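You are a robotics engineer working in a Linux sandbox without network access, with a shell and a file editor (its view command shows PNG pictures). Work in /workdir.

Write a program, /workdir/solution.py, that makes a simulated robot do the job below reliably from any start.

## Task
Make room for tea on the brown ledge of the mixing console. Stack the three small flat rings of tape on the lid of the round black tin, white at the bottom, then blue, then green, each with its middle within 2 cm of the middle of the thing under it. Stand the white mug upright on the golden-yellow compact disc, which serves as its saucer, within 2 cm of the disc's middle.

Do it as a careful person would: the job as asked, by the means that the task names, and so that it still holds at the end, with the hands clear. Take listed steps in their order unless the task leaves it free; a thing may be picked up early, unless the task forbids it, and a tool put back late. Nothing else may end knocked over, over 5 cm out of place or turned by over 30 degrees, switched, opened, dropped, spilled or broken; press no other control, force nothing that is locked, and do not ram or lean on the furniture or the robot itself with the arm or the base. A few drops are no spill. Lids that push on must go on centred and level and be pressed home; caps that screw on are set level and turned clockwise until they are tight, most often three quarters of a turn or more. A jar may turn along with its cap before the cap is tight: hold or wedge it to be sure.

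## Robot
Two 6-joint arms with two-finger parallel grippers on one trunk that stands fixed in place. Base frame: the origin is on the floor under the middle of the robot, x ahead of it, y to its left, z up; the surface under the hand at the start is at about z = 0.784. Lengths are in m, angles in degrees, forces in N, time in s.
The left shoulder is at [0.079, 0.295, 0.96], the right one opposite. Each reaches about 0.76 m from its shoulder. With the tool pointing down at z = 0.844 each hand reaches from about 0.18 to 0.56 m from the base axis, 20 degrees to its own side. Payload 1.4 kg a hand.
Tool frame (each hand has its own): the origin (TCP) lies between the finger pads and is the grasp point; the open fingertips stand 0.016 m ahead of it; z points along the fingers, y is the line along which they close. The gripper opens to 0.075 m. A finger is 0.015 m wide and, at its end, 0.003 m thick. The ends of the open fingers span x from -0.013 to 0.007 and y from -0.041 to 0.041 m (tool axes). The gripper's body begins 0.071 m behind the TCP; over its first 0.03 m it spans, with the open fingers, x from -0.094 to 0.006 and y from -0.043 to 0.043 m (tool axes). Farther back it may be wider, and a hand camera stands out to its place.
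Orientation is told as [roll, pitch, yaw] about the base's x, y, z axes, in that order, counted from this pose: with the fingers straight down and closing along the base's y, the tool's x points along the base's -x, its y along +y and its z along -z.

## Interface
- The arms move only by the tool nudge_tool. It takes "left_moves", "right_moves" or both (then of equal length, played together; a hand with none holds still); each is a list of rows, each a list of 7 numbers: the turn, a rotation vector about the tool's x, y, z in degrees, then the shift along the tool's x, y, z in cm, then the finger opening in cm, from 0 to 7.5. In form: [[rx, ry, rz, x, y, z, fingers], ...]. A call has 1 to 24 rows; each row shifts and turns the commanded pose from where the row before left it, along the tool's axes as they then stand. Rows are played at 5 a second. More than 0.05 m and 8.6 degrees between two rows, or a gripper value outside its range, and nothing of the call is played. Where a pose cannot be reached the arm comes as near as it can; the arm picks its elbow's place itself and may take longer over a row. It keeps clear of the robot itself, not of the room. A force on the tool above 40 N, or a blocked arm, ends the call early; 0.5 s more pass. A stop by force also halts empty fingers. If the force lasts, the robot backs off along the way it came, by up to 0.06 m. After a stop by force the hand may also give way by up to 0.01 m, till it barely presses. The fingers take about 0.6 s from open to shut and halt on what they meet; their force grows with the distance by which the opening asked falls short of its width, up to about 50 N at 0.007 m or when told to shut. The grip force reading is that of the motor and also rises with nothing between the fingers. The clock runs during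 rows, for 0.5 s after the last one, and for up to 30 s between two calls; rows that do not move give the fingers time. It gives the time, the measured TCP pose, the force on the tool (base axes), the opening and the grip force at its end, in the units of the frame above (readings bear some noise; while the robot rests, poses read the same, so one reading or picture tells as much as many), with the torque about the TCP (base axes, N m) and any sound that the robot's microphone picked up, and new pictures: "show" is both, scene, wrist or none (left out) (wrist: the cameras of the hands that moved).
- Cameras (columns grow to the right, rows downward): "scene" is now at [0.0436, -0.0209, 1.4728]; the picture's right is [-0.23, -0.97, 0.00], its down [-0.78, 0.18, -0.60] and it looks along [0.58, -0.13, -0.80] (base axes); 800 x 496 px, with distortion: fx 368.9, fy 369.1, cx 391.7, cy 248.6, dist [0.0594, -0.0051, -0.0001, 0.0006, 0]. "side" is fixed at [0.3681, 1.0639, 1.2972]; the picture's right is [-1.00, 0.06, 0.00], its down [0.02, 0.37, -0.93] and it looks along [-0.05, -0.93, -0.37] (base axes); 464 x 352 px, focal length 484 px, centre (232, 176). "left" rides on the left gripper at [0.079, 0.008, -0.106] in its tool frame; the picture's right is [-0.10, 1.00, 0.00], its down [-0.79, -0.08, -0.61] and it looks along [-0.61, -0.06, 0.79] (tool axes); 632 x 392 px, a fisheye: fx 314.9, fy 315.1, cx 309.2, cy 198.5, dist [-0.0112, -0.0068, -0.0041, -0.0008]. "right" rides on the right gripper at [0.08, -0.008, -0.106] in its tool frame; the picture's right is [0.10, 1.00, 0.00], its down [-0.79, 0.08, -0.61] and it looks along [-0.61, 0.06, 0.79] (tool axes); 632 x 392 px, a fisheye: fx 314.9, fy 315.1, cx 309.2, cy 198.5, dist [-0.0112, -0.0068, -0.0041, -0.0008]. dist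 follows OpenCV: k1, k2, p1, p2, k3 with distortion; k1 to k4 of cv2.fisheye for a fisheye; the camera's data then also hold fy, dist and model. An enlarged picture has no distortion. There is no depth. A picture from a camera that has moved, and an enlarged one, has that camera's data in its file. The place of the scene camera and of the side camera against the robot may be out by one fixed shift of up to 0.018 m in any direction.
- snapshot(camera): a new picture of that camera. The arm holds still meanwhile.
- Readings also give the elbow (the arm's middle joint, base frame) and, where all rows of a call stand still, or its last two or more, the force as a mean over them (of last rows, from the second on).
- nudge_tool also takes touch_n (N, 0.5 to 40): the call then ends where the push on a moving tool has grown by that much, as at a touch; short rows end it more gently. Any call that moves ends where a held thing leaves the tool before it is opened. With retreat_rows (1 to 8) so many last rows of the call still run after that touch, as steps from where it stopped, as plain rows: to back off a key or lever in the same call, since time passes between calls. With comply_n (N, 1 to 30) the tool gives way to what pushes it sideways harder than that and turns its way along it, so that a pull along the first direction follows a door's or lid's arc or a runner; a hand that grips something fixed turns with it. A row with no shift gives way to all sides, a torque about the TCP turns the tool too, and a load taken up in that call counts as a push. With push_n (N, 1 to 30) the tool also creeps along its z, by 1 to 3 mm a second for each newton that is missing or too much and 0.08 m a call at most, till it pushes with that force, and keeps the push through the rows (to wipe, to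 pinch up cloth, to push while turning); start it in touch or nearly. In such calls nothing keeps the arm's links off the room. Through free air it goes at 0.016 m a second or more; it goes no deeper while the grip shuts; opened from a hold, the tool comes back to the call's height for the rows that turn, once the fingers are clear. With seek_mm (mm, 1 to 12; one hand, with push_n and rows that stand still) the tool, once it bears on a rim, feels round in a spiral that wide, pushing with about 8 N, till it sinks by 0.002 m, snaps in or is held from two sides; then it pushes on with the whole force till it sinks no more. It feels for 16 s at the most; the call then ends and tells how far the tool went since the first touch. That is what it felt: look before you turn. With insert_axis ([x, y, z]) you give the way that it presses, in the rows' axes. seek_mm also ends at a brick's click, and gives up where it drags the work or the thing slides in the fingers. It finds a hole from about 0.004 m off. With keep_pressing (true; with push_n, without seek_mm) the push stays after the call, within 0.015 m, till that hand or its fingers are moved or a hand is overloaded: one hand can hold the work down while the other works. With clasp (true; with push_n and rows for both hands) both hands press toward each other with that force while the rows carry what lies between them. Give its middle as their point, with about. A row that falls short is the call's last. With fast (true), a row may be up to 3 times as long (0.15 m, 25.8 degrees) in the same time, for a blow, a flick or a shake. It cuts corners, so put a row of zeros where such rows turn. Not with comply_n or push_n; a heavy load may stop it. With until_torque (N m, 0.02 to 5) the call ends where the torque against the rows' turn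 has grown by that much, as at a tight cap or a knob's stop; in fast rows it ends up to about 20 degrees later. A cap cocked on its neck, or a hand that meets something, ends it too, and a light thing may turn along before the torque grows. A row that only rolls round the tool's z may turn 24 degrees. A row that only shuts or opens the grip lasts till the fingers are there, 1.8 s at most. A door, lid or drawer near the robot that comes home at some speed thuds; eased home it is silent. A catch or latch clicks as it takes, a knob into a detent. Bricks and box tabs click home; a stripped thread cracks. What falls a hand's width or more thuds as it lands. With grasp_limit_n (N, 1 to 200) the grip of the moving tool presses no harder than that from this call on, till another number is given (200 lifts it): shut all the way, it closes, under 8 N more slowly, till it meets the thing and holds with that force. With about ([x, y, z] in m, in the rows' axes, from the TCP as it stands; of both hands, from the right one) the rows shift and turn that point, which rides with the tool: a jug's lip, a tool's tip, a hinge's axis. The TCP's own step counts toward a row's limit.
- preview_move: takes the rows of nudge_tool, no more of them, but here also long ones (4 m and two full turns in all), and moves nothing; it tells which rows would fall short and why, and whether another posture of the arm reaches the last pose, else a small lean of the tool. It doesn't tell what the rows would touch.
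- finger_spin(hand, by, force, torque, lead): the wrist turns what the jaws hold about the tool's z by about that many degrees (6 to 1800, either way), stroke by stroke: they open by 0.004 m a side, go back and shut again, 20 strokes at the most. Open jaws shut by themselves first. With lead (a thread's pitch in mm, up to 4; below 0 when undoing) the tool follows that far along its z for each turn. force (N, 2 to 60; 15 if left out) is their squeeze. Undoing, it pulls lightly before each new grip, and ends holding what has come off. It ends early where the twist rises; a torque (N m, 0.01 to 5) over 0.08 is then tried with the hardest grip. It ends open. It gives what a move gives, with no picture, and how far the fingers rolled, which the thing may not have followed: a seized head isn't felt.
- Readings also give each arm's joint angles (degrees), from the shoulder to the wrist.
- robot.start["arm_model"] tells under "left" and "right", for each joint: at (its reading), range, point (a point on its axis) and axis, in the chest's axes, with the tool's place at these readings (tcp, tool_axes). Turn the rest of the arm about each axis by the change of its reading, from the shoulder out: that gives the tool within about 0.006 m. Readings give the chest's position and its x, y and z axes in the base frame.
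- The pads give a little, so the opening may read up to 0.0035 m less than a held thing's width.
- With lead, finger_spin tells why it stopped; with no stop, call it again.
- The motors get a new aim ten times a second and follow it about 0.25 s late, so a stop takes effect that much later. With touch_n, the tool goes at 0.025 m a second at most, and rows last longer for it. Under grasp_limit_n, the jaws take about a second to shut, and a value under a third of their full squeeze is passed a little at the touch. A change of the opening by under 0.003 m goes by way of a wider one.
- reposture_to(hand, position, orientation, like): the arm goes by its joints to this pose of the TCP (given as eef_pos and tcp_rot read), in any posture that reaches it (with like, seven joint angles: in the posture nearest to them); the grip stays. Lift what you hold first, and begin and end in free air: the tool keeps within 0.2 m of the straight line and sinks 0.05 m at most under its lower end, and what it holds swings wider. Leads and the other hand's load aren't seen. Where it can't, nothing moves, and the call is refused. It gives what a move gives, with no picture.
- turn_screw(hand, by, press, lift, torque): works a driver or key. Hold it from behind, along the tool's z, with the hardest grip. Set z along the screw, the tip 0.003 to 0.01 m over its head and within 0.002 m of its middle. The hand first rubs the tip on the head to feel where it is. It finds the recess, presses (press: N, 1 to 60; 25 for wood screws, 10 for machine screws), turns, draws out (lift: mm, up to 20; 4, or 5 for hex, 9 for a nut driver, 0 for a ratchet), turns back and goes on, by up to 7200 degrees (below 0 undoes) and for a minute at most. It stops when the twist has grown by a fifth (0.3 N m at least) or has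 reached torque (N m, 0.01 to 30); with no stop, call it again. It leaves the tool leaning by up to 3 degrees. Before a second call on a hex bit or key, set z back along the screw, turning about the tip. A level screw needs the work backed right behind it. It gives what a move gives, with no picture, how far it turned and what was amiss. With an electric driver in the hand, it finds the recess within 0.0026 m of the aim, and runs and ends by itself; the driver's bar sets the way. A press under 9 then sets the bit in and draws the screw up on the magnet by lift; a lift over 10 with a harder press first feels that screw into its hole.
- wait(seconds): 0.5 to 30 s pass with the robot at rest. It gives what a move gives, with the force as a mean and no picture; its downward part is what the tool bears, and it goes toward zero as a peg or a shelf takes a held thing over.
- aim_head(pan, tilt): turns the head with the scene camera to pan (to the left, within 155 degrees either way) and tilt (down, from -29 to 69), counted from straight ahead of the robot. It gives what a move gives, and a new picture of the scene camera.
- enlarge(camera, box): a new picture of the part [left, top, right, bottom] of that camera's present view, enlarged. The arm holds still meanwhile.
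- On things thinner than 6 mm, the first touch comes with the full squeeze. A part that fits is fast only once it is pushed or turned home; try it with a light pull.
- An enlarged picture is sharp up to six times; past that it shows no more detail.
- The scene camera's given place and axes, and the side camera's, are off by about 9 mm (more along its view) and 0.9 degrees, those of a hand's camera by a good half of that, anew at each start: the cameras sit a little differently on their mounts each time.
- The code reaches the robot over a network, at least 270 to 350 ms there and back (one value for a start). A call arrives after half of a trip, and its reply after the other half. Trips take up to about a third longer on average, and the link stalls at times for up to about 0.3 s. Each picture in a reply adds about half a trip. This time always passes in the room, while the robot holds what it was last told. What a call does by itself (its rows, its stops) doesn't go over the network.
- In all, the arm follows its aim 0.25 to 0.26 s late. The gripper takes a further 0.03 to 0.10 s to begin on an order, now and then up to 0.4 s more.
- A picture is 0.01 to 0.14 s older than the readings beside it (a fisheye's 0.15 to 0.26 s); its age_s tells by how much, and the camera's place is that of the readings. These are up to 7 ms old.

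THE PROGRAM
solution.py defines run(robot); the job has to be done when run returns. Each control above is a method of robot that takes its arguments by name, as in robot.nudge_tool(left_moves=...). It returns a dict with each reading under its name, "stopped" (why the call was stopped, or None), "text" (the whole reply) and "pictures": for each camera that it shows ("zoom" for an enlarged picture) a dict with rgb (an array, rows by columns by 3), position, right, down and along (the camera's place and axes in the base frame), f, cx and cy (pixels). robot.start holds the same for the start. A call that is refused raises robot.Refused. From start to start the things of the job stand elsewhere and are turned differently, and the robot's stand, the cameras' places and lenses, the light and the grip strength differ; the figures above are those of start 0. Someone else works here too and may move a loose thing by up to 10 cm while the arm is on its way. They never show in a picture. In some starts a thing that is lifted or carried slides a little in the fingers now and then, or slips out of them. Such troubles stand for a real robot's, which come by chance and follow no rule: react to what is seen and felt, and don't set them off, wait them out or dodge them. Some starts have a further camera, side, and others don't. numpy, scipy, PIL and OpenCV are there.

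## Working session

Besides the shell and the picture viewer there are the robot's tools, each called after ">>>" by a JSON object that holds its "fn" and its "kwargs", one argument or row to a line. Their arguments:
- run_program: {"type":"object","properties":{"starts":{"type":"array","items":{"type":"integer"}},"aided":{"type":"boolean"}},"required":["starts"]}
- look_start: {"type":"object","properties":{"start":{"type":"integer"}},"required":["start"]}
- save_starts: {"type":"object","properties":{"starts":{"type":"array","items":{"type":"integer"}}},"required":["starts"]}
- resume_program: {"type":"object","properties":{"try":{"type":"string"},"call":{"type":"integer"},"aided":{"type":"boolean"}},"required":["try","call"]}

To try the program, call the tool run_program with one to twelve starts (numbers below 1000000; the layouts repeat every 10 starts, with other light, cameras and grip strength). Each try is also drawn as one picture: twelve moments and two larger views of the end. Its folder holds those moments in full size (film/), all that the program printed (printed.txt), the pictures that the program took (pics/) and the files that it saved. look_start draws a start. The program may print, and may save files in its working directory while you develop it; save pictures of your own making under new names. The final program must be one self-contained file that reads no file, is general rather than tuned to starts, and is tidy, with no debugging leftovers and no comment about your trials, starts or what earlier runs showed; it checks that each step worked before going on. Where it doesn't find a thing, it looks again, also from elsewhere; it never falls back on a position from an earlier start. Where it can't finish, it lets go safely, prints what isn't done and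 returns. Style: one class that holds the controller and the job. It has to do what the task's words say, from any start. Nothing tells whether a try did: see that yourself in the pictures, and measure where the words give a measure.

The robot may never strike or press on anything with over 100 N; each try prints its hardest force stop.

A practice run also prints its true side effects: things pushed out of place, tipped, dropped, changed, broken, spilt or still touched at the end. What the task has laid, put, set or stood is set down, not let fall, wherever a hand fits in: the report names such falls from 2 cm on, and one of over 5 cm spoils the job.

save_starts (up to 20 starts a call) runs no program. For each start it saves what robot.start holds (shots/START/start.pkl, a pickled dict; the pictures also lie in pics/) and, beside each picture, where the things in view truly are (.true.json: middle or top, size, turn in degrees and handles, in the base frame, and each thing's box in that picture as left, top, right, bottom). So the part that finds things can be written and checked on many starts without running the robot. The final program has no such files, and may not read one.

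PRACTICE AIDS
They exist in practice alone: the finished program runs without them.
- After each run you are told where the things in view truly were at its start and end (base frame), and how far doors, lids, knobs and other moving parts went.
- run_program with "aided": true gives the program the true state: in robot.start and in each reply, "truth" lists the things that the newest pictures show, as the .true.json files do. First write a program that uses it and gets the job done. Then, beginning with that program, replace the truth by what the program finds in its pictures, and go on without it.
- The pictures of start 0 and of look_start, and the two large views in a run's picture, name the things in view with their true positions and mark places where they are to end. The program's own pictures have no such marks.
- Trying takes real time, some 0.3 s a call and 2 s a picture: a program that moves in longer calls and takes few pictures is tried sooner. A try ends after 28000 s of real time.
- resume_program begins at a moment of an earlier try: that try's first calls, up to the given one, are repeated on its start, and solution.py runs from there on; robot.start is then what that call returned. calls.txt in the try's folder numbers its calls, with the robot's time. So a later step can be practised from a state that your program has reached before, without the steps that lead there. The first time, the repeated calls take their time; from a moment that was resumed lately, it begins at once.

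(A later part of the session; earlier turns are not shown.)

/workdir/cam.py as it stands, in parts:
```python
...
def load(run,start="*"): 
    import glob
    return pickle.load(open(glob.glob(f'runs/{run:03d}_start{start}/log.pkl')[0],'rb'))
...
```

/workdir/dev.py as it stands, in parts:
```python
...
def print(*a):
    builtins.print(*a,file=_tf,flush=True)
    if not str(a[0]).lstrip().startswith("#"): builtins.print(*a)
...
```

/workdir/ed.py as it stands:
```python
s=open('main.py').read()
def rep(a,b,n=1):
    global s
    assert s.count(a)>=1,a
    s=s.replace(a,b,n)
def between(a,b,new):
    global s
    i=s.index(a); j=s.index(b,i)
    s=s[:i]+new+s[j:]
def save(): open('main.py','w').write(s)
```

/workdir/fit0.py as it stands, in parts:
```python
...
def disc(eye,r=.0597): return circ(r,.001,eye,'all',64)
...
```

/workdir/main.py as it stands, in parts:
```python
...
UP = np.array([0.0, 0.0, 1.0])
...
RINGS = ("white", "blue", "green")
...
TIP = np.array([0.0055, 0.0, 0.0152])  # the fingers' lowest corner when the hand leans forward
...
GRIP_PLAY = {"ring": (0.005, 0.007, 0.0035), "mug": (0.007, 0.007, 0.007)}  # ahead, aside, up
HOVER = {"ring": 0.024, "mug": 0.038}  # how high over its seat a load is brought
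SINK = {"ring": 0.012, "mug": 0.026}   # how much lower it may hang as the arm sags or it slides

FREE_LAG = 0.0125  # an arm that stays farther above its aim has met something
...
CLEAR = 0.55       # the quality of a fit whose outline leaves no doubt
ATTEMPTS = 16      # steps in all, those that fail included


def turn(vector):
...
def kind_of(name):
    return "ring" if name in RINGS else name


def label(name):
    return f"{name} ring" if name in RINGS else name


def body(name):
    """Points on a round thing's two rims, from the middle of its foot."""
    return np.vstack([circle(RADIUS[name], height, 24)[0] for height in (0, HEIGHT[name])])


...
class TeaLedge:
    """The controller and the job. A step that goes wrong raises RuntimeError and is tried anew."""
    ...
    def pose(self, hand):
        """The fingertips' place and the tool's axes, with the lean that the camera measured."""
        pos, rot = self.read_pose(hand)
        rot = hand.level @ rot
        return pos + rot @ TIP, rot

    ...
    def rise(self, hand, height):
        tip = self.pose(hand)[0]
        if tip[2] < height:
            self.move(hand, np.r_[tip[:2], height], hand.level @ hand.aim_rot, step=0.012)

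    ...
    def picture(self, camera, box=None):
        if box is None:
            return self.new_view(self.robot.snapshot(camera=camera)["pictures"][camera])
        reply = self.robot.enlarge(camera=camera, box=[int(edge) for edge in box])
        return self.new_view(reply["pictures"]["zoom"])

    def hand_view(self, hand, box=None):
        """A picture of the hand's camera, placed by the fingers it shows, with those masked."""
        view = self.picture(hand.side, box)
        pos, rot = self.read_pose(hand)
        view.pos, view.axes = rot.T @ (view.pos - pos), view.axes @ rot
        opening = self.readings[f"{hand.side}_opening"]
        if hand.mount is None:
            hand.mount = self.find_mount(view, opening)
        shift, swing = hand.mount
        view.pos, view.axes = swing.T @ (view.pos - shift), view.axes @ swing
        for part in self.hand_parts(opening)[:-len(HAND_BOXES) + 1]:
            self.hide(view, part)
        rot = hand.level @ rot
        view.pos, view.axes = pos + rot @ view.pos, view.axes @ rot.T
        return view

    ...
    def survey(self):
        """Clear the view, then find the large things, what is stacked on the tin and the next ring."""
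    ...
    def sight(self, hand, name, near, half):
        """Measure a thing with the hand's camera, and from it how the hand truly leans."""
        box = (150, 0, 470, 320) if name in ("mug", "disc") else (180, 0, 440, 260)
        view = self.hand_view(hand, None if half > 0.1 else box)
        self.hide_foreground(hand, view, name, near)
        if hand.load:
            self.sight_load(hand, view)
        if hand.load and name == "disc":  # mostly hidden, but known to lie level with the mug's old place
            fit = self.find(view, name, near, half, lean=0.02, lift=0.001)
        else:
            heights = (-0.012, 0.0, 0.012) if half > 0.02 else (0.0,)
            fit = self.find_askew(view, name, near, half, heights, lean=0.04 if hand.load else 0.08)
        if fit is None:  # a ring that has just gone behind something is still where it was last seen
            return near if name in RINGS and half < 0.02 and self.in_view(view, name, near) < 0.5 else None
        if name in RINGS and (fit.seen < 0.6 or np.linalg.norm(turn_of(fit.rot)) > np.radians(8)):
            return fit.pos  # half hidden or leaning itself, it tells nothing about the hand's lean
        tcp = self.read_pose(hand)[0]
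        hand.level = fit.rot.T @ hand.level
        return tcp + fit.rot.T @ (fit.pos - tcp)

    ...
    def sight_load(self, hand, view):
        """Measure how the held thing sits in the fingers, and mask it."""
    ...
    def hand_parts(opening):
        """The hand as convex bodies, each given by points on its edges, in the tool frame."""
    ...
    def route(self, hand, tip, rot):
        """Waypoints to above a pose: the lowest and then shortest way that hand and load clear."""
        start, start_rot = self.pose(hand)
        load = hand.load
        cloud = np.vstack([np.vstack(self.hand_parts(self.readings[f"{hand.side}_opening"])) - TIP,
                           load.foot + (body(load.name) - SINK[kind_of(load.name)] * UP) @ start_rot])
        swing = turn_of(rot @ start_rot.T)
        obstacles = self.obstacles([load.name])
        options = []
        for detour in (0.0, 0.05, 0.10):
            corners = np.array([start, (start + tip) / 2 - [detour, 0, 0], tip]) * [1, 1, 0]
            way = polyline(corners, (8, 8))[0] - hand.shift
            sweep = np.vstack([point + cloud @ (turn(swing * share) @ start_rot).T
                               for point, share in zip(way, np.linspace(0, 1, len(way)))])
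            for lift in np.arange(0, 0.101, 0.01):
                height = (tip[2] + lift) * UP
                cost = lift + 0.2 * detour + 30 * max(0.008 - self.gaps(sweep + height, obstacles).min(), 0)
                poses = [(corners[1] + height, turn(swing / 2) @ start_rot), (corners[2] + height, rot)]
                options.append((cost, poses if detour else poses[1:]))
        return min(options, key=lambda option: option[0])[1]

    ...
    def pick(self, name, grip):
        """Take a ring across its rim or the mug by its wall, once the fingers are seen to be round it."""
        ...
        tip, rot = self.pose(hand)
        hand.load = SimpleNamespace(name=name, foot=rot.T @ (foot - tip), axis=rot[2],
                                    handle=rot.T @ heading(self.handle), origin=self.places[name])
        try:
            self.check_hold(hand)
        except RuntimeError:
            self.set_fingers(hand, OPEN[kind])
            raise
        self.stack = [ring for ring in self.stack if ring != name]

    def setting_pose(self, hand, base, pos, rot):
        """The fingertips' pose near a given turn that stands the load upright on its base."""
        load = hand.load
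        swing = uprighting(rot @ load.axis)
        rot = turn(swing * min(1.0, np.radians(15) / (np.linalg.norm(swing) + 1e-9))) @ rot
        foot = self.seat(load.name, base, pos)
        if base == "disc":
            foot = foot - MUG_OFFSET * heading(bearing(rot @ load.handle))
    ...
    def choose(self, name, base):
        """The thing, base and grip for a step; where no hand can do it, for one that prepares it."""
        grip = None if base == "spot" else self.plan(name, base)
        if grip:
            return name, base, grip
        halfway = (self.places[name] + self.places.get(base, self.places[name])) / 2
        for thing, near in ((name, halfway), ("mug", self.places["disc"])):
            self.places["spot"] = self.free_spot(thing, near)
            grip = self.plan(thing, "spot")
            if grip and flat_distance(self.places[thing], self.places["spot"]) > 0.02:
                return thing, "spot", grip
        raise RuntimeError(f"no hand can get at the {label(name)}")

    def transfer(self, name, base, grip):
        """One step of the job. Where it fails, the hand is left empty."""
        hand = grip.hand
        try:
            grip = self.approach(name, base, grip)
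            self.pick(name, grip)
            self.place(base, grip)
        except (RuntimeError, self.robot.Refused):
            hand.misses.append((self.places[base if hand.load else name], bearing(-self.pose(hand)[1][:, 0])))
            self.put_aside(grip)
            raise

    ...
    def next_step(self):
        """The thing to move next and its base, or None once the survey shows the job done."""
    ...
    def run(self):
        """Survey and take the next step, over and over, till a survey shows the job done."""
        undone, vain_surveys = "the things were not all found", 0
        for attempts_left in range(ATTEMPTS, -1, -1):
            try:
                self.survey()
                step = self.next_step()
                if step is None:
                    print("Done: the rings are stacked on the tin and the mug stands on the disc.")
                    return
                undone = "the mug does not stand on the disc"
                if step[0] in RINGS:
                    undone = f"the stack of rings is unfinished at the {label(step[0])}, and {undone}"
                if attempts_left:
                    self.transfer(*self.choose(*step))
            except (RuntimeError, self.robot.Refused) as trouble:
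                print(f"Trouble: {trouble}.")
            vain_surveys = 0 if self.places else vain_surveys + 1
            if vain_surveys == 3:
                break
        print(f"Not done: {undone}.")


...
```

```bash
cd /workdir && cat > e3.py <<'E'
from ed import *
rep('''HOVER = {"ring": 0.024, "mug": 0.038}  # how high over its seat a load is brought
SINK = {"ring": 0.012, "mug": 0.026}   # how much lower it may hang as the arm sags or it slides
''','''HOVER = {"ring": 0.024, "mug": 0.050}  # how high over its seat a load is brought
SINK = {"ring": 0.012, "mug": 0.036}   # how much lower it may hang as the arm sags and it slides
''')
rep('''    def hand_view(self, hand, box=None):
        """A picture of the hand's camera, placed by the fingers it shows, with those masked."""
        view = self.picture(hand.side, box)
''','''    def hand_view(self, hand, subject=None):
        """A picture of the hand's camera, placed by the fingers it shows, with those masked.

        With a subject, it is enlarged so far that this thing fits in when it is at the fingers.
        """
        box = (150, 0, 470, 320) if subject in ("mug", "disc") else (180, 0, 440, 260)
        view = self.picture(hand.side, box if subject else None)
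''')
rep('''        box = (150, 0, 470, 320) if name in ("mug", "disc") else (180, 0, 440, 260)
        view = self.hand_view(hand, None if half > 0.1 else box)
''','''        view = self.hand_view(hand, None if half > 0.1 else name)
''')
rep('''        cloud = np.vstack([np.vstack(self.hand_parts(self.readings[f"{hand.side}_opening"])) - TIP,
                           load.foot + (body(load.name) - SINK[kind_of(load.name)] * UP) @ start_rot])
''','''        bulk = np.vstack([body(load.name) - sink * UP for sink in (0, SINK[kind_of(load.name)])])
        cloud = np.vstack([np.vstack(self.hand_parts(self.readings[f"{hand.side}_opening"])) - TIP,
                           load.foot + bulk @ start_rot])
''')
rep('''        self.stack = [ring for ring in self.stack if ring != name]

''','''        self.stack = [ring for ring in self.stack if ring != name]

    def lift(self, hand):
        """Raise the load clear of what it stood on, and see how it now hangs in the fingers."""
        name = hand.load.name
        self.rise(hand, self.pose(hand)[0][2] + HOVER[kind_of(name)])
        self.sight_load(hand, self.hand_view(hand, name))

''')
rep('''            self.pick(name, grip)
''','''            self.pick(name, grip)
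            self.lift(hand)
''')
rep('''f"no hand can get at the {label(name)}"''','''f"no hand can take the {label(name)} to the {base}"''')
between('''        undone, vain_surveys =''','''        print(f"Not done''','''        undone, idle = "the things were not all found", 0
        for attempts_left in range(ATTEMPTS, -1, -1):
            idle += 1
            try:
                self.survey()
                step = self.next_step()
                if step is None:
                    print("Done: the rings are stacked on the tin and the mug stands on the disc.")
                    return
                undone = "the mug does not stand on the disc"
                if step[0] in RINGS:
                    undone = f"the stack of rings is unfinished at the {label(step[0])}, and {undone}"
                if attempts_left:
                    choice, idle = self.choose(*step), 0
                    self.transfer(*choice)
            except (RuntimeError, self.robot.Refused) as trouble:
                print(f"Trouble: {trouble}.")
            if idle == IDLE_ATTEMPTS:
                break
''')
rep('''ATTEMPTS = 16      # steps in all, those that fail included
''','''ATTEMPTS = 16      # steps in all, those that fail included
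IDLE_ATTEMPTS = 3  # surveys in a row that lead to no step
''')
save()
E
python e3.py && grep -n "hand_view(" main.py && cat > stacked.py <<'E'

_init=TeaLedge.__init__
def _i(s,r):
    _init(s,r); s.stack=list(RINGS)
TeaLedge.__init__=_i
E
cat main.py dev.py stacked.py > solution.py; sed -n '78,90p' runs/015_start1327/calls.txt
```

```text
298:    def hand_view(self, hand, subject=None):
628:            view = self.hand_view(hand)
659:        view = self.hand_view(hand, None if half > 0.1 else name)
692:        view = self.hand_view(hand)
931:        self.sight_load(hand, self.hand_view(hand, name))
78 162.8 s nudge_tool
79 164.9 s nudge_tool
80 166.3 s nudge_tool
81 167.8 s nudge_tool
82 168.1 s enlarge
83 170.2 s nudge_tool
84 172.3 s nudge_tool
85 173.9 s nudge_tool
86 177.3 s nudge_tool
87 181.4 s nudge_tool
88 181.7 s enlarge
89 188.7 s nudge_tool
90 190.7 s nudge_tool
```

>>> {"fn": "resume_program", "kwargs": {
  "try": "015_start1327",
  "call": 87
}}

```text
start 1327: the program ran to its end; ended at 243 s after 33 calls; force stops 0; side effects: none; picture: runs/016_start1327/film.png
truly, at the start (base frame, m): splicing tape middle [0.445, 0.202, 0.789], turned -149.0 degrees; drum damper tin middle [0.505, -0.018, 0.802], turned -144.0 degrees; splicing tape middle [0.421, 0.108, 0.789], turned 63.0 degrees; splicing tape middle [0.368, 0.002, 0.789], turned -27.0 degrees; mug middle [0.394, -0.126, 0.833], turned -90.0 degrees; blank disc middle [0.44, -0.249, 0.787], turned -90.0 degrees; number pad key middle [0.386, 0.462, 0.791], slid to -0.0 (shut 0.0, open 0.002); number pad key middle [0.386, 0.48, 0.791], slid to -0.0 (shut 0.0, open 0.002); number pad key middle [0.386, 0.499, 0.791], slid to -0.0 (shut 0.0, open 0.002); number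 pad key middle [0.405, 0.462, 0.791], slid to -0.0 (shut 0.0, open 0.002); number pad key middle [0.386, 0.518, 0.791], slid to -0.0 (shut 0.0, open 0.002); number pad key middle [0.405, 0.48, 0.791], slid to -0.0 (shut 0.0, open 0.002); number pad key middle [0.405, 0.499, 0.791], slid to -0.0 (shut 0.0, open 0.002); east key middle [0.386, 0.544, 0.791], slid to -0.0 (shut 0.0, open 0.002); number pad key middle [0.405, 0.518, 0.791], slid to -0.0 (shut 0.0, open 0.002); number pad key middle [0.424, 0.462, 0.791], slid to -0.0 (shut 0.0, open 0.002)
truly, at the end (base frame, m): splicing tape middle [0.505, -0.02, 0.821], turned -170.0 degrees; drum damper tin middle [0.505, -0.018, 0.802], turned -144.0 degrees; splicing tape middle [0.505, -0.018, 0.828], turned 55.0 degrees; splicing tape middle [0.506, -0.016, 0.835], turned -29.0 degrees; mug middle [0.442, -0.26, 0.835], turned -103.0 degrees; blank disc middle [0.44, -0.249, 0.787], turned -90.0 degrees; number pad key middle [0.386, 0.462, 0.791], slid to -0.0 (shut 0.0, open 0.002); number pad key middle [0.386, 0.48, 0.791], slid to -0.0 (shut 0.0, open 0.002); number pad key middle [0.386, 0.499, 0.791], slid to -0.0 (shut 0.0, open 0.002); number pad key middle [0.405, 0.462, 0.791], slid to -0.0 (shut 0.0, open 0.002); number pad key middle [0.386, 0.518, 0.791], slid to -0.0 (shut 0.0, open 0.002); number pad key middle [0.405, 0.48, 0.791], slid to -0.0 (shut 0.0, open 0.002); shift button middle [0.36, 0.284, 0.789], slid to -0.0 (shut 0.0, open 0.002); number pad key middle [0.405, 0.499, 0.791], slid to -0.0 (shut 0.0, open 0.002); east key middle [0.386, 0.544, 0.791], slid to -0.0 (shut 0.0, open 0.002); number pad key middle [0.405, 0.518, 0.791], slid to -0.0 (shut 0.0, open 0.002)
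truly, parts that move: number pad key slides from 0 (shut) to 2 (open) mm: -0 at the start, -0 to -0 on the way, -0 at the end; east key slides from 0 (shut) to 2 (open) mm: -0 at the start, -0 to -0 on the way, -0 at the end; shift button slides from 0 (shut) to 2 (open) mm: -0 at the start, -0 to -0 on the way, -0 at the end; volume controller cut button slides from 0 (shut) to 2 (open) mm: -0 at the start, -0 to -0 on the way, -0 at the end; talkback button slides from 0 (shut) to 2 (open) mm: -0 at the start, -0 to -0 on the way, -0 at the end; mono button slides from 0 (shut) to 2 (open) mm: -0 at the start, -0 to -0 on the way, -0 at the end; volume controller trim knob turns from 0 (shut) to 270 (open) degrees: 162 at the start, 162 to 162 on the way, 162 at the end; dim button slides from 0 (shut) to 2 (open) mm: -0 at the start, -0 to -0 on the way, -0 at the end
Done: the rings are stacked on the tin and the mug stands on the disc.
```

```bash
cd /workdir && cut -c1-200 runs/016_start1327/trace.txt
```

```text
#0 t181 rise tip [ 211.   434.9 1020.2] F [-0.4, -1.3, -0.9] op 0.0683 0N (0.0s)
#1 t183 rise tip [ 209.  -430.9 1019.3] F [-0.2, 1.4, -1.5] op 0.0676 0N (0.0s)
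#4 t186 survey {'mug': [402, -114, 786], 'tin': [514, -24, 786], 'green': [514, -22, 830], 'white': [506, -25, 816], 'disc': [446, -254, 786]} stack ['white', 'blue', 'green'] handle -95.0 ledge [448.
#4 t186 plan mug cost 0.1 right tilt 25 yaw 28 side 1 (0.8s)
#7 t198 find_mount [-1.1 -1.8  4.8] [ 0.2 -0.1 -0.1] (0.4s)
#7 t198 sight mug moved [-10.    6.9   2.1] rel(f,l,z) [  68.8   14.7 -153.2] level [-4.   1.3] q 0.68 seen 0.98 (0.7s)
#8 t198 as_surveyed True (0.1s)
#8 t198 plan mug cost 0.1 right tilt 25 yaw 28 side 1 (0.6s)
#10 t203 sight mug moved [-3.   4.4  2.6] rel(f,l,z) [   3.9  -26.1 -113.3] level [-3.8  1. ] q 0.67 seen 0.98 (0.2s)
#13 t209 lower err [-0.1  1.  -1.4] tip [369.5 -70.4 858.3] F [2.1, 0.5, 2.5] op 0.0439 0N (0.0s)
#14 t209 sight mug moved [ 0.6  1.  -0.4] rel(f,l,z) [  2.9 -37.4 -68. ] level [-3.6  0.9] q 0.63 seen 0.87 (0.3s)
#15 t212 set_fingers tip [368.7 -70.9 856.4] F [-1.0, -1.3, 0.4] op 0.0065 52N (0.0s)
#16 t214 rise tip [362.6 -76.8 890.5] F [0.0, 0.7, -6.7] op 0.0048 52N (0.0s)
#17 t214 sight_load      load (f,l,z) [  1.5 -34.7 -87.5] lean(f,l) 0.5 -1.6 q 0.69 seen 0.86 (0.4s)
#17 t214 route [[423.0, -198.0, 928.0]] (0.4s)
#18 t217 rise tip [356.5 -83.2 911.9] F [0.1, 0.3, -6.3] op 0.0048 52N (0.0s)
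#20 t220 sight_load      load (f,l,z) [ -1.2 -36.2 -87.1] lean(f,l) 1.8 -0.7 q 0.63 seen 0.87 (0.4s)
#20 t220 sight disc moved [ 6.4 -9.5  0.5] rel(f,l,z) [   7.6  -55.6 -130.1] level [-3.9  0.5] q 0.65 seen 0.28 (0.5s)
#22 t222 sight_load      load (f,l,z) [ -0.6 -36.5 -87.1] lean(f,l) 1.7 -0.6 q 0.63 seen 0.88 (0.4s)
#22 t222 sight disc moved [ 0.5 -0.5  0.3] rel(f,l,z) [   3.9  -45.5 -130.7] level [-3.8  0.4] q 0.65 seen 0.32 (0.5s)
#27 t232 lower err [4.1 0.1 0.6] tip [ 434.1 -207.8  879.3] F [2.7, 1.1, 2.4] op 0.0048 52N (0.0s)
#28 t232 sight_load      load (f,l,z) [  1.1 -36.8 -86.7] lean(f,l) 0.4 -0.2 q 0.69 seen 0.86 (0.4s)
#28 t232 sight disc moved [-0.3  2.6 -0.7] rel(f,l,z) [ -6.4 -41.3 -89. ] level [-3.6 -0.1] q 0.70 seen 0.37 (0.5s)
#29 t235 set_fingers tip [ 434.4 -208.   879.4] F [0.6, -0.8, 0.1] op 0.0298 0N (0.0s)
#30 t236 rise tip [ 433.9 -209.7  904.3] F [0.5, -0.6, -3.4] op 0.0298 0N (0.0s)
#33 t243 survey {'mug': [454, -250, 786], 'tin': [514, -24, 786], 'green': [514, -22, 830], 'disc': [446, -254, 786]} stack ['white', 'blue', 'green'] handle -100.0 ledge [448. -40. 786.] 0 (3.4s)
Done: the rings are stacked on the tin and the mug stands on the disc.
```

```bash
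cd /workdir && cp main.py solution.py && cp main.py main_v6.py && awk '{ if (length($0)>110) print FILENAME": "FNR": "length($0) }' solution.py; grep -c -E "open\(|pickle|truth" solution.py; tail -32 solution.py
```

```text
0
                return top, "tin" if top == RINGS[level] == name else "spot"
        if len(self.stack) < len(RINGS):
            return RINGS[len(self.stack)], "tin"
        middle = self.places["mug"] + MUG_OFFSET * heading(self.handle)
        return ("mug", "disc") if flat_distance(middle, self.places["disc"]) > MUG_PLAY else None

    def run(self):
        """Survey and take the next step, over and over, till a survey shows the job done."""
        undone, idle = "the things were not all found", 0
        for attempts_left in range(ATTEMPTS, -1, -1):
            idle += 1
            try:
                self.survey()
                step = self.next_step()
                if step is None:
                    print("Done: the rings are stacked on the tin and the mug stands on the disc.")
                    return
                undone = "the mug does not stand on the disc"
                if step[0] in RINGS:
                    undone = f"the stack of rings is unfinished at the {label(step[0])}, and {undone}"
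                if attempts_left:
                    choice, idle = self.choose(*step), 0
                    self.transfer(*choice)
            except (RuntimeError, self.robot.Refused) as trouble:
                print(f"Trouble: {trouble}.")
            if idle == IDLE_ATTEMPTS:
                break
        print(f"Not done: {undone}.")


def run(robot):
    TeaLedge(robot).run()
```

>>> {"fn": "run_program", "kwargs": {
  "starts": [2007,2101,2230,2341,2452,2563,2674,2785,2896,2907,3018,3129]
}}

```text
start 2007: the program ran to its end; ended at 266 s after 133 calls; force stops 0; side effects: none; picture: runs/017_start2007/film.png
truly, at the start (base frame, m): splicing tape middle [0.445, 0.202, 0.789], turned -149.0 degrees; drum damper tin middle [0.505, -0.018, 0.802], turned -144.0 degrees; splicing tape middle [0.421, 0.108, 0.789], turned 63.0 degrees; splicing tape middle [0.368, 0.002, 0.789], turned -27.0 degrees; mug middle [0.394, -0.126, 0.833], turned -90.0 degrees; blank disc middle [0.44, -0.249, 0.787], turned -90.0 degrees; number pad key middle [0.386, 0.462, 0.791], slid to -0.0 (shut 0.0, open 0.002); number pad key middle [0.386, 0.48, 0.791], slid to -0.0 (shut 0.0, open 0.002); number pad key middle [0.386, 0.499, 0.791], slid to -0.0 (shut 0.0, open 0.002); number pad key middle [0.386, 0.518, 0.791], slid to -0.0 (shut 0.0, open 0.002); number pad key middle [0.405, 0.462, 0.791], slid to -0.0 (shut 0.0, open 0.002); number pad key middle [0.405, 0.48, 0.791], slid to -0.0 (shut 0.0, open 0.002); number pad key middle [0.405, 0.499, 0.791], slid to -0.0 (shut 0.0, open 0.002); east key middle [0.386, 0.544, 0.791], slid to -0.0 (shut 0.0, open 0.002); number pad key middle [0.405, 0.518, 0.791], slid to -0.0 (shut 0.0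, open 0.002); number pad key middle [0.424, 0.462, 0.791], slid to -0.0 (shut 0.0, open 0.002)
truly, at the end (base frame, m): splicing tape middle [0.505, -0.019, 0.821], turned -156.0 degrees; drum damper tin middle [0.505, -0.018, 0.802], turned -144.0 degrees; splicing tape middle [0.506, -0.019, 0.828], turned 55.0 degrees; splicing tape middle [0.505, -0.018, 0.835], turned -10.0 degrees; mug middle [0.437, -0.257, 0.835], turned -117.0 degrees; blank disc middle [0.44, -0.249, 0.787], turned -90.0 degrees; number pad key middle [0.386, 0.462, 0.791], slid to -0.0 (shut 0.0, open 0.002); number pad key middle [0.386, 0.48, 0.791], slid to -0.0 (shut 0.0, open 0.002); number pad key middle [0.386, 0.499, 0.791], slid to -0.0 (shut 0.0, open 0.002); number pad key middle [0.405, 0.462, 0.791], slid to -0.0 (shut 0.0, open 0.002); number pad key middle [0.386, 0.518, 0.791], slid to -0.0 (shut 0.0, open 0.002); number pad key middle [0.405, 0.48, 0.791], slid to -0.0 (shut 0.0, open 0.002); number pad key middle [0.405, 0.499, 0.791], slid to -0.0 (shut 0.0, open 0.002); shift button middle [0.36, 0.284, 0.789], slid to -0.0 (shut 0.0, open 0.002); east key middle [0.386, 0.544, 0.791], slid to -0.0 (shut 0.0, open 0.002); number pad key middle [0.405, 0.518, 0.791], slid to -0.0 (shut 0.0, open 0.002)
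truly, parts that move: number pad key slides from 0 (shut) to 2 (open) mm: -0 at the start, -0 to -0 on the way, -0 at the end; east key slides from 0 (shut) to 2 (open) mm: -0 at the start, -0 to -0 on the way, -0 at the end; shift button slides from 0 (shut) to 2 (open) mm: -0 at the start, -0 to -0 on the way, -0 at the end; volume controller cut button slides from 0 (shut) to 2 (open) mm: -0 at the start, -0 to -0 on the way, -0 at the end; talkback button slides from 0 (shut) to 2 (open) mm: -0 at the start, -0 to -0 on the way, -0 at the end; mono button slides from 0 (shut) to 2 (open) mm: -0 at the start, -0 to -0 on the way, -0 at the end; volume controller trim knob turns from 0 (shut) to 270 (open) degrees: 162 at the start, 162 to 162 on the way, 162 at the end; dim button slides from 0 (shut) to 2 (open) mm: -0 at the start, -0 to -0 on the way, -0 at the end
Trouble: the white ring is no longer where it was.
Done: the rings are stacked on the tin and the mug stands on the disc.

start 2101: the program ran to its end; ended at 278 s after 132 calls; force stops 0; side effects: none; picture: runs/017_start2101/film.png
truly, at the start (base frame, m): splicing tape middle [0.395, 0.127, 0.789], turned 119.0 degrees; drum damper tin middle [0.424, -0.079, 0.801], turned 90.0 degrees; splicing tape middle [0.349, 0.031, 0.789], turned 19.0 degrees; splicing tape middle [0.317, -0.094, 0.789], turned 11.0 degrees; mug middle [0.433, -0.198, 0.833], turned -90.0 degrees; blank disc middle [0.39, -0.309, 0.787], turned -90.0 degrees; number pad key middle [0.336, 0.412, 0.791], slid to -0.0 (shut 0.0, open 0.002); number pad key middle [0.336, 0.43, 0.791], slid to -0.0 (shut 0.0, open 0.002); number pad key middle [0.336, 0.449, 0.791], slid to -0.0 (shut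 0.0, open 0.002); number pad key middle [0.355, 0.412, 0.791], slid to -0.0 (shut 0.0, open 0.002); number pad key middle [0.355, 0.43, 0.791], slid to -0.0 (shut 0.0, open 0.002); number pad key middle [0.336, 0.468, 0.791], slid to -0.0 (shut 0.0, open 0.002); number pad key middle [0.355, 0.449, 0.791], slid to -0.0 (shut 0.0, open 0.002); number pad key middle [0.374, 0.412, 0.791], slid to -0.0 (shut 0.0, open 0.002); number pad key middle [0.374, 0.43, 0.791], slid to -0.0 (shut 0.0, open 0.002); number pad key middle [0.355, 0.468, 0.791], slid to -0.0 (shut 0.0, open 0.002)
truly, at the end (base frame, m): splicing tape middle [0.424, -0.079, 0.819], turned 92.0 degrees; drum damper tin middle [0.424, -0.079, 0.801], turned 90.0 degrees; splicing tape middle [0.424, -0.078, 0.826], turned 7.0 degrees; splicing tape middle [0.426, -0.078, 0.833], turned 64.0 degrees; mug middle [0.394, -0.319, 0.835], turned -82.0 degrees; blank disc middle [0.39, -0.309, 0.787], turned -90.0 degrees; number pad key middle [0.336, 0.43, 0.791], slid to -0.0 (shut 0.0, open 0.002); number pad key middle [0.336, 0.412, 0.791], slid to -0.0 (shut 0.0, open 0.002); number pad key middle [0.336, 0.449, 0.791], slid to -0.0 (shut 0.0, open 0.002); number pad key middle [0.336, 0.468, 0.791], slid to -0.0 (shut 0.0, open 0.002); number pad key middle [0.355, 0.43, 0.791], slid to -0.0 (shut 0.0, open 0.002); number pad key middle [0.355, 0.412, 0.791], slid to -0.0 (shut 0.0, open 0.002); east key middle [0.336, 0.494, 0.791], slid to -0.0 (shut 0.0, open 0.002); number pad key middle [0.355, 0.449, 0.791], slid to -0.0 (shut 0.0, open 0.002); number pad key middle [0.355, 0.468, 0.791], slid to -0.0 (shut 0.0, open 0.002); south key middle [0.336, 0.513, 0.791], slid to -0.0 (shut 0.0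, open 0.002)
truly, parts that move: number pad key slides from 0 (shut) to 2 (open) mm: -0 at the start, -0 to -0 on the way, -0 at the end; east key slides from 0 (shut) to 2 (open) mm: -0 at the start, -0 to -0 on the way, -0 at the end; south key slides from 0 (shut) to 2 (open) mm: -0 at the start, -0 to -0 on the way, -0 at the end; shift button slides from 0 (shut) to 2 (open) mm: -0 at the start, -0 to -0 on the way, -0 at the end; volume controller cut button slides from 0 (shut) to 2 (open) mm: -0 at the start, -0 to -0 on the way, -0 at the end; talkback button slides from 0 (shut) to 2 (open) mm: -0 at the start, -0 to -0 on the way, -0 at the end; mono button slides from 0 (shut) to 2 (open) mm: -0 at the start, -0 to -0 on the way, -0 at the end; volume controller trim knob turns from 0 (shut) to 270 (open) degrees: 162 at the start, 162 to 162 on the way, 162 at the end
Trouble: things round the white ring may have been moved.
Trouble: things round the blue ring may have been moved.
Done: the rings are stacked on the tin and the mug stands on the disc.

start 2230: the program ran to its end; ended at 277 s after 143 calls; force stops 0; side effects: none; picture: runs/017_start2230/film.png
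truly, at the start (base frame, m): splicing tape middle [0.471, 0.234, 0.789], turned -42.0 degrees; drum damper tin middle [0.475, 0.13, 0.801], turned -90.0 degrees; splicing tape middle [0.366, 0.209, 0.789], turned 131.0 degrees; splicing tape middle [0.405, 0.031, 0.789], turned -65.0 degrees; mug middle [0.513, -0.013, 0.834], turned -90.0 degrees; blank disc middle [0.407, -0.187, 0.787], turned 31.0 degrees; shift button middle [0.36, 0.334, 0.789], slid to -0.0 (shut 0.0, open 0.002); trackpad middle [0.432, 0.422, 0.79], turned -91.0 degrees; volume controller cut button middle [0.591, 0.289, 0.828], slid to -0.0 (shut 0.0, open 0.002); talkback button middle [0.578, 0.332, 0.796], slid to -0.0 (shut 0.0, open 0.002); number pad key middle [0.386, 0.512, 0.791], slid to -0.0 (shut 0.0, open 0.002); number pad key middle [0.405, 0.512, 0.791], slid to -0.0 (shut 0.0, open 0.002); number pad key middle [0.424, 0.512, 0.791], slid to -0.0 (shut 0.0, open 0.002); volume controller trim knob middle [0.631, 0.289, 0.841], turned to 162.0 degrees (shut 0.0, open 270.0); volume controller middle [0.624, 0.289, 0.818], turned -90.0 degrees; number pad key middle [0.386, 0.53, 0.791], slid to -0.0 (shut 0.0, open 0.002)
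truly, at the end (base frame, m): splicing tape middle [0.478, 0.129, 0.819], turned -55.0 degrees; drum damper tin middle [0.474, 0.128, 0.801], turned -90.0 degrees; splicing tape middle [0.477, 0.127, 0.826], turned 114.0 degrees; splicing tape middle [0.474, 0.13, 0.833], turned -71.0 degrees; mug middle [0.406, -0.196, 0.835], turned -114.0 degrees; blank disc middle [0.407, -0.188, 0.787], turned 31.0 degrees; shift button middle [0.36, 0.334, 0.789], slid to -0.0 (shut 0.0, open 0.002); number pad key middle [0.386, 0.512, 0.791], slid to -0.0 (shut 0.0, open 0.002); number pad key middle [0.386, 0.53, 0.791], slid to -0.0 (shut 0.0, open 0.002); number pad key middle [0.405, 0.512, 0.791], slid to -0.0 (shut 0.0, open 0.002); number pad key middle [0.386, 0.549, 0.791], slid to -0.0 (shut 0.0, open 0.002); number pad key middle [0.405, 0.53, 0.791], slid to -0.0 (shut 0.0, open 0.002); number pad key middle [0.386, 0.568, 0.791], slid to -0.0 (shut 0.0, open 0.002); trackpad middle [0.432, 0.422, 0.79], turned -91.0 degrees; number pad key middle [0.405, 0.549, 0.791], slid to -0.0 (shut 0.0, open 0.002); number pad key middle [0.424, 0.512, 0.791], slid to -0.0 (shut 0.0, open 0.002)
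truly, parts that move: shift button slides from 0 (shut) to 2 (open) mm: -0 at the start, -0 to -0 on the way, -0 at the end; volume controller cut button slides from 0 (shut) to 2 (open) mm: -0 at the start, -0 to -0 on the way, -0 at the end; talkback button slides from 0 (shut) to 2 (open) mm: -0 at the start, -0 to -0 on the way, -0 at the end; number pad key slides from 0 (shut) to 2 (open) mm: -0 at the start, -0 to -0 on the way, -0 at the end; volume controller trim knob turns from 0 (shut) to 270 (open) degrees: 162 at the start, 162 to 162 on the way, 162 at the end; mono button slides from 0 (shut) to 2 (open) mm: -0 at the start, -0 to -0 on the way, -0 at the end; dim button slides from 0 (shut) to 2 (open) mm: -0 at the start, -0 to -0 on the way, -0 at the end; loop button slides from 0 (shut) to 2 (open) mm: -0 at the start, -0 to -0 on the way, -0 at the end
Trouble: the mug is not in the fingers.
Done: the rings are stacked on the tin and the mug stands on the disc.

start 2341: the program ran to its end; ended at 273 s after 130 calls; force stops 0; side effects: none; picture: runs/017_start2341/film.png
truly, at the start (base frame, m): splicing tape middle [0.395, 0.127, 0.789], turned 119.0 degrees; drum damper tin middle [0.424, -0.079, 0.801], turned 90.0 degrees; splicing tape middle [0.349, 0.031, 0.789], turned 19.0 degrees; splicing tape middle [0.317, -0.094, 0.789], turned 11.0 degrees; mug middle [0.433, -0.198, 0.833], turned -90.0 degrees; blank disc middle [0.39, -0.309, 0.787], turned -90.0 degrees; number pad key middle [0.336, 0.412, 0.791], slid to -0.0 (shut 0.0, open 0.002); number pad key middle [0.336, 0.43, 0.791], slid to -0.0 (shut 0.0, open 0.002); number pad key middle [0.336, 0.449, 0.791], slid to -0.0 (shut 0.0, open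 0.002); number pad key middle [0.355, 0.412, 0.791], slid to -0.0 (shut 0.0, open 0.002); number pad key middle [0.355, 0.43, 0.791], slid to -0.0 (shut 0.0, open 0.002); number pad key middle [0.336, 0.468, 0.791], slid to -0.0 (shut 0.0, open 0.002); number pad key middle [0.355, 0.449, 0.791], slid to -0.0 (shut 0.0, open 0.002); number pad key middle [0.374, 0.412, 0.791], slid to -0.0 (shut 0.0, open 0.002); number pad key middle [0.374, 0.43, 0.791], slid to -0.0 (shut 0.0, open 0.002); number pad key middle [0.355, 0.468, 0.791], slid to -0.0 (shut 0.0, open 0.002)
truly, at the end (base frame, m): splicing tape middle [0.424, -0.071, 0.819], turned 80.0 degrees; drum damper tin middle [0.423, -0.068, 0.801], turned 89.0 degrees; splicing tape middle [0.422, -0.069, 0.826], turned 4.0 degrees; splicing tape middle [0.423, -0.069, 0.833], turned -29.0 degrees; mug middle [0.393, -0.317, 0.835], turned -86.0 degrees; blank disc middle [0.39, -0.309, 0.787], turned -90.0 degrees; number pad key middle [0.336, 0.43, 0.791], slid to -0.0 (shut 0.0, open 0.002); number pad key middle [0.336, 0.412, 0.791], slid to -0.0 (shut 0.0, open 0.002); number pad key middle [0.336, 0.449, 0.791], slid to -0.0 (shut 0.0, open 0.002); number pad key middle [0.336, 0.468, 0.791], slid to -0.0 (shut 0.0, open 0.002); number pad key middle [0.355, 0.43, 0.791], slid to -0.0 (shut 0.0, open 0.002); number pad key middle [0.355, 0.412, 0.791], slid to -0.0 (shut 0.0, open 0.002); east key middle [0.336, 0.494, 0.791], slid to -0.0 (shut 0.0, open 0.002); number pad key middle [0.355, 0.449, 0.791], slid to -0.0 (shut 0.0, open 0.002); number pad key middle [0.355, 0.468, 0.791], slid to -0.0 (shut 0.0, open 0.002); south key middle [0.336, 0.513, 0.791], slid to -0.0 (shut 0.0, open 0.002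)
truly, parts that move: number pad key slides from 0 (shut) to 2 (open) mm: -0 at the start, -0 to -0 on the way, -0 at the end; east key slides from 0 (shut) to 2 (open) mm: -0 at the start, -0 to -0 on the way, -0 at the end; south key slides from 0 (shut) to 2 (open) mm: -0 at the start, -0 to -0 on the way, -0 at the end; shift button slides from 0 (shut) to 2 (open) mm: -0 at the start, -0 to -0 on the way, -0 at the end; volume controller cut button slides from 0 (shut) to 2 (open) mm: -0 at the start, -0 to -0 on the way, -0 at the end; talkback button slides from 0 (shut) to 2 (open) mm: -0 at the start, -0 to -0 on the way, -0 at the end; mono button slides from 0 (shut) to 2 (open) mm: -0 at the start, -0 to -0 on the way, -0 at the end; volume controller trim knob turns from 0 (shut) to 270 (open) degrees: 162 at the start, 162 to 162 on the way, 162 at the end
Trouble: things round the white ring may have been moved.
Done: the rings are stacked on the tin and the mug stands on the disc.

start 2452: the program ran to its end; ended at 249 s after 124 calls; force stops 0; side effects: none; picture: runs/017_start2452/film.png
truly, at the start (base frame, m): splicing tape middle [0.465, 0.193, 0.789], turned 70.0 degrees; drum damper tin middle [0.475, 0.097, 0.801], turned -90.0 degrees; splicing tape middle [0.373, 0.151, 0.789], turned -72.0 degrees; splicing tape middle [0.39, -0.028, 0.789], turned 147.0 degrees; mug middle [0.515, -0.029, 0.834], turned -90.0 degrees; blank disc middle [0.401, -0.208, 0.787], turned 28.0 degrees; number pad key middle [0.386, 0.48, 0.791], slid to -0.0 (shut 0.0, open 0.002); number pad key middle [0.386, 0.462, 0.791], slid to -0.0 (shut 0.0, open 0.002); number pad key middle [0.386, 0.499, 0.791], slid to -0.0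 (shut 0.0, open 0.002); number pad key middle [0.386, 0.518, 0.791], slid to -0.0 (shut 0.0, open 0.002); east key middle [0.386, 0.544, 0.791], slid to -0.0 (shut 0.0, open 0.002); number pad key middle [0.405, 0.48, 0.791], slid to -0.0 (shut 0.0, open 0.002); number pad key middle [0.405, 0.462, 0.791], slid to -0.0 (shut 0.0, open 0.002); number pad key middle [0.405, 0.499, 0.791], slid to -0.0 (shut 0.0, open 0.002); number pad key middle [0.405, 0.518, 0.791], slid to -0.0 (shut 0.0, open 0.002); south key middle [0.386, 0.563, 0.791], slid to -0.0 (shut 0.0, open 0.002)
truly, at the end (base frame, m): splicing tape middle [0.477, 0.097, 0.819], turned 78.0 degrees; drum damper tin middle [0.475, 0.097, 0.801], turned -90.0 degrees; splicing tape middle [0.478, 0.096, 0.826], turned -82.0 degrees; splicing tape middle [0.475, 0.098, 0.833], turned -174.0 degrees; mug middle [0.397, -0.215, 0.835], turned -124.0 degrees; blank disc middle [0.401, -0.208, 0.787], turned 28.0 degrees; number pad key middle [0.386, 0.462, 0.791], slid to -0.0 (shut 0.0, open 0.002); number pad key middle [0.386, 0.48, 0.791], slid to -0.0 (shut 0.0, open 0.002); number pad key middle [0.386, 0.499, 0.791], slid to -0.0 (shut 0.0, open 0.002); number pad key middle [0.386, 0.518, 0.791], slid to -0.0 (shut 0.0, open 0.002); number pad key middle [0.405, 0.462, 0.791], slid to -0.0 (shut 0.0, open 0.002); number pad key middle [0.405, 0.48, 0.791], slid to -0.0 (shut 0.0, open 0.002); number pad key middle [0.405, 0.499, 0.791], slid to -0.0 (shut 0.0, open 0.002); east key middle [0.386, 0.544, 0.791], slid to -0.0 (shut 0.0, open 0.002); number pad key middle [0.405, 0.518, 0.791], slid to -0.0 (shut 0.0, open 0.002); shift button middle [0.36, 0.284, 0.789], slid to -0.0 (shut 0.0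, open 0.002)
truly, parts that move: number pad key slides from 0 (shut) to 2 (open) mm: -0 at the start, -0 to -0 on the way, -0 at the end; east key slides from 0 (shut) to 2 (open) mm: -0 at the start, -0 to -0 on the way, -0 at the end; south key slides from 0 (shut) to 2 (open) mm: -0 at the start, -0 to -0 on the way, -0 at the end; shift button slides from 0 (shut) to 2 (open) mm: -0 at the start, -0 to -0 on the way, -0 at the end; volume controller cut button slides from 0 (shut) to 2 (open) mm: -0 at the start, -0 to -0 on the way, -0 at the end; talkback button slides from 0 (shut) to 2 (open) mm: -0 at the start, -0 to -0 on the way, -0 at the end; mono button slides from 0 (shut) to 2 (open) mm: -0 at the start, -0 to -0 on the way, -0 at the end; loop button slides from 0 (shut) to 2 (open) mm: -0 at the start, -0 to -0 on the way, -0 at the end
Done: the rings are stacked on the tin and the mug stands on the disc.

start 2563: the program ran to its end; ended at 258 s after 126 calls; force stops 0; side effects: none; picture: runs/017_start2563/film.png
truly, at the start (base frame, m): splicing tape middle [0.542, 0.182, 0.789], turned 55.0 degrees; drum damper tin middle [0.547, 0.048, 0.801], turned 86.0 degrees; splicing tape middle [0.447, 0.124, 0.789], turned 5.0 degrees; splicing tape middle [0.42, -0.077, 0.789], turned 115.0 degrees; mug middle [0.562, -0.087, 0.834], turned -90.0 degrees; blank disc middle [0.49, -0.189, 0.787], turned -90.0 degrees; number pad key middle [0.436, 0.512, 0.791], slid to -0.0 (shut 0.0, open 0.002); number pad key middle [0.436, 0.53, 0.791], slid to -0.0 (shut 0.0, open 0.002); number pad key middle [0.436, 0.549, 0.791], slid to -0.0 (shut 0.0, open 0.002); shift button middle [0.41, 0.334, 0.789], slid to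 -0.0 (shut 0.0, open 0.002); number pad key middle [0.455, 0.512, 0.791], slid to -0.0 (shut 0.0, open 0.002); number pad key middle [0.436, 0.568, 0.791], slid to -0.0 (shut 0.0, open 0.002); number pad key middle [0.455, 0.53, 0.791], slid to -0.0 (shut 0.0, open 0.002); number pad key middle [0.455, 0.549, 0.791], slid to -0.0 (shut 0.0, open 0.002); number pad key middle [0.474, 0.512, 0.791], slid to -0.0 (shut 0.0, open 0.002); east key middle [0.436, 0.594, 0.791], slid to -0.0 (shut 0.0, open 0.002)
truly, at the end (base frame, m): splicing tape middle [0.546, 0.046, 0.82], turned 44.0 degrees; drum damper tin middle [0.547, 0.048, 0.801], turned 86.0 degrees; splicing tape middle [0.549, 0.047, 0.827], turned 2.0 degrees; splicing tape middle [0.549, 0.049, 0.834], turned 94.0 degrees; mug middle [0.484, -0.197, 0.835], turned -103.0 degrees; blank disc middle [0.49, -0.189, 0.787], turned -90.0 degrees; shift button middle [0.41, 0.334, 0.789], slid to -0.0 (shut 0.0, open 0.002); number pad key middle [0.436, 0.512, 0.791], slid to -0.0 (shut 0.0, open 0.002); number pad key middle [0.436, 0.53, 0.791], slid to -0.0 (shut 0.0, open 0.002); number pad key middle [0.436, 0.549, 0.791], slid to -0.0 (shut 0.0, open 0.002); number pad key middle [0.455, 0.512, 0.791], slid to -0.0 (shut 0.0, open 0.002); number pad key middle [0.455, 0.53, 0.791], slid to -0.0 (shut 0.0, open 0.002); number pad key middle [0.436, 0.568, 0.791], slid to -0.0 (shut 0.0, open 0.002); trackpad middle [0.482, 0.422, 0.79], turned -91.0 degrees; number pad key middle [0.455, 0.549, 0.791], slid to -0.0 (shut 0.0, open 0.002); number pad key middle [0.474, 0.512, 0.791], slid to -0.0 (shut 0.0, open 0.002)
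truly, parts that move: number pad key slides from 0 (shut) to 2 (open) mm: -0 at the start, -0 to -0 on the way, -0 at the end; shift button slides from 0 (shut) to 2 (open) mm: -0 at the start, -0 to -0 on the way, -0 at the end; east key slides from 0 (shut) to 2 (open) mm: -0 at the start, -0 to -0 on the way, -0 at the end; volume controller cut button slides from 0 (shut) to 2 (open) mm: -0 at the start, -0 to -0 on the way, -0 at the end; talkback button slides from 0 (shut) to 2 (open) mm: -0 at the start, -0 to -0 on the way, -0 at the end; volume controller trim knob turns from 0 (shut) to 270 (open) degrees: 162 at the start, 162 to 162 on the way, 162 at the end; mono button slides from 0 (shut) to 2 (open) mm: -0 at the start, -0 to -0 on the way, -0 at the end; dim button slides from 0 (shut) to 2 (open) mm: -0 at the start, -0 to -0 on the way, -0 at the end
Done: the rings are stacked on the tin and the mug stands on the disc.

start 2674: the program ran to its end; ended at 270 s after 133 calls; force stops 0; side effects: none; picture: runs/017_start2674/film.png
truly, at the start (base frame, m): splicing tape middle [0.424, 0.228, 0.789], turned -179.0 degrees; drum damper tin middle [0.427, 0.03, 0.801], turned 90.0 degrees; splicing tape middle [0.355, 0.141, 0.789], turned 22.0 degrees; splicing tape middle [0.333, 0.023, 0.789], turned -5.0 degrees; mug middle [0.42, -0.118, 0.833], turned -90.0 degrees; blank disc middle [0.379, -0.263, 0.787], turned -168.0 degrees; shift button middle [0.31, 0.284, 0.789], slid to -0.0 (shut 0.0, open 0.002); volume controller cut button middle [0.541, 0.239, 0.828], slid to -0.0 (shut 0.0, open 0.002); trackpad middle [0.382, 0.372, 0.79], turned -91.0 degrees; talkback button middle [0.528, 0.282, 0.796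], slid to -0.0 (shut 0.0, open 0.002); volume controller trim knob middle [0.581, 0.239, 0.841], turned to 162.0 degrees (shut 0.0, open 270.0); volume controller middle [0.574, 0.239, 0.818], turned -90.0 degrees; mono button middle [0.509, 0.34, 0.792], slid to -0.0 (shut 0.0, open 0.002); number pad key middle [0.336, 0.462, 0.791], slid to -0.0 (shut 0.0, open 0.002); number pad key middle [0.355, 0.462, 0.791], slid to -0.0 (shut 0.0, open 0.002); loop button middle [0.519, 0.374, 0.794], slid to -0.0 (shut 0.0, open 0.002)
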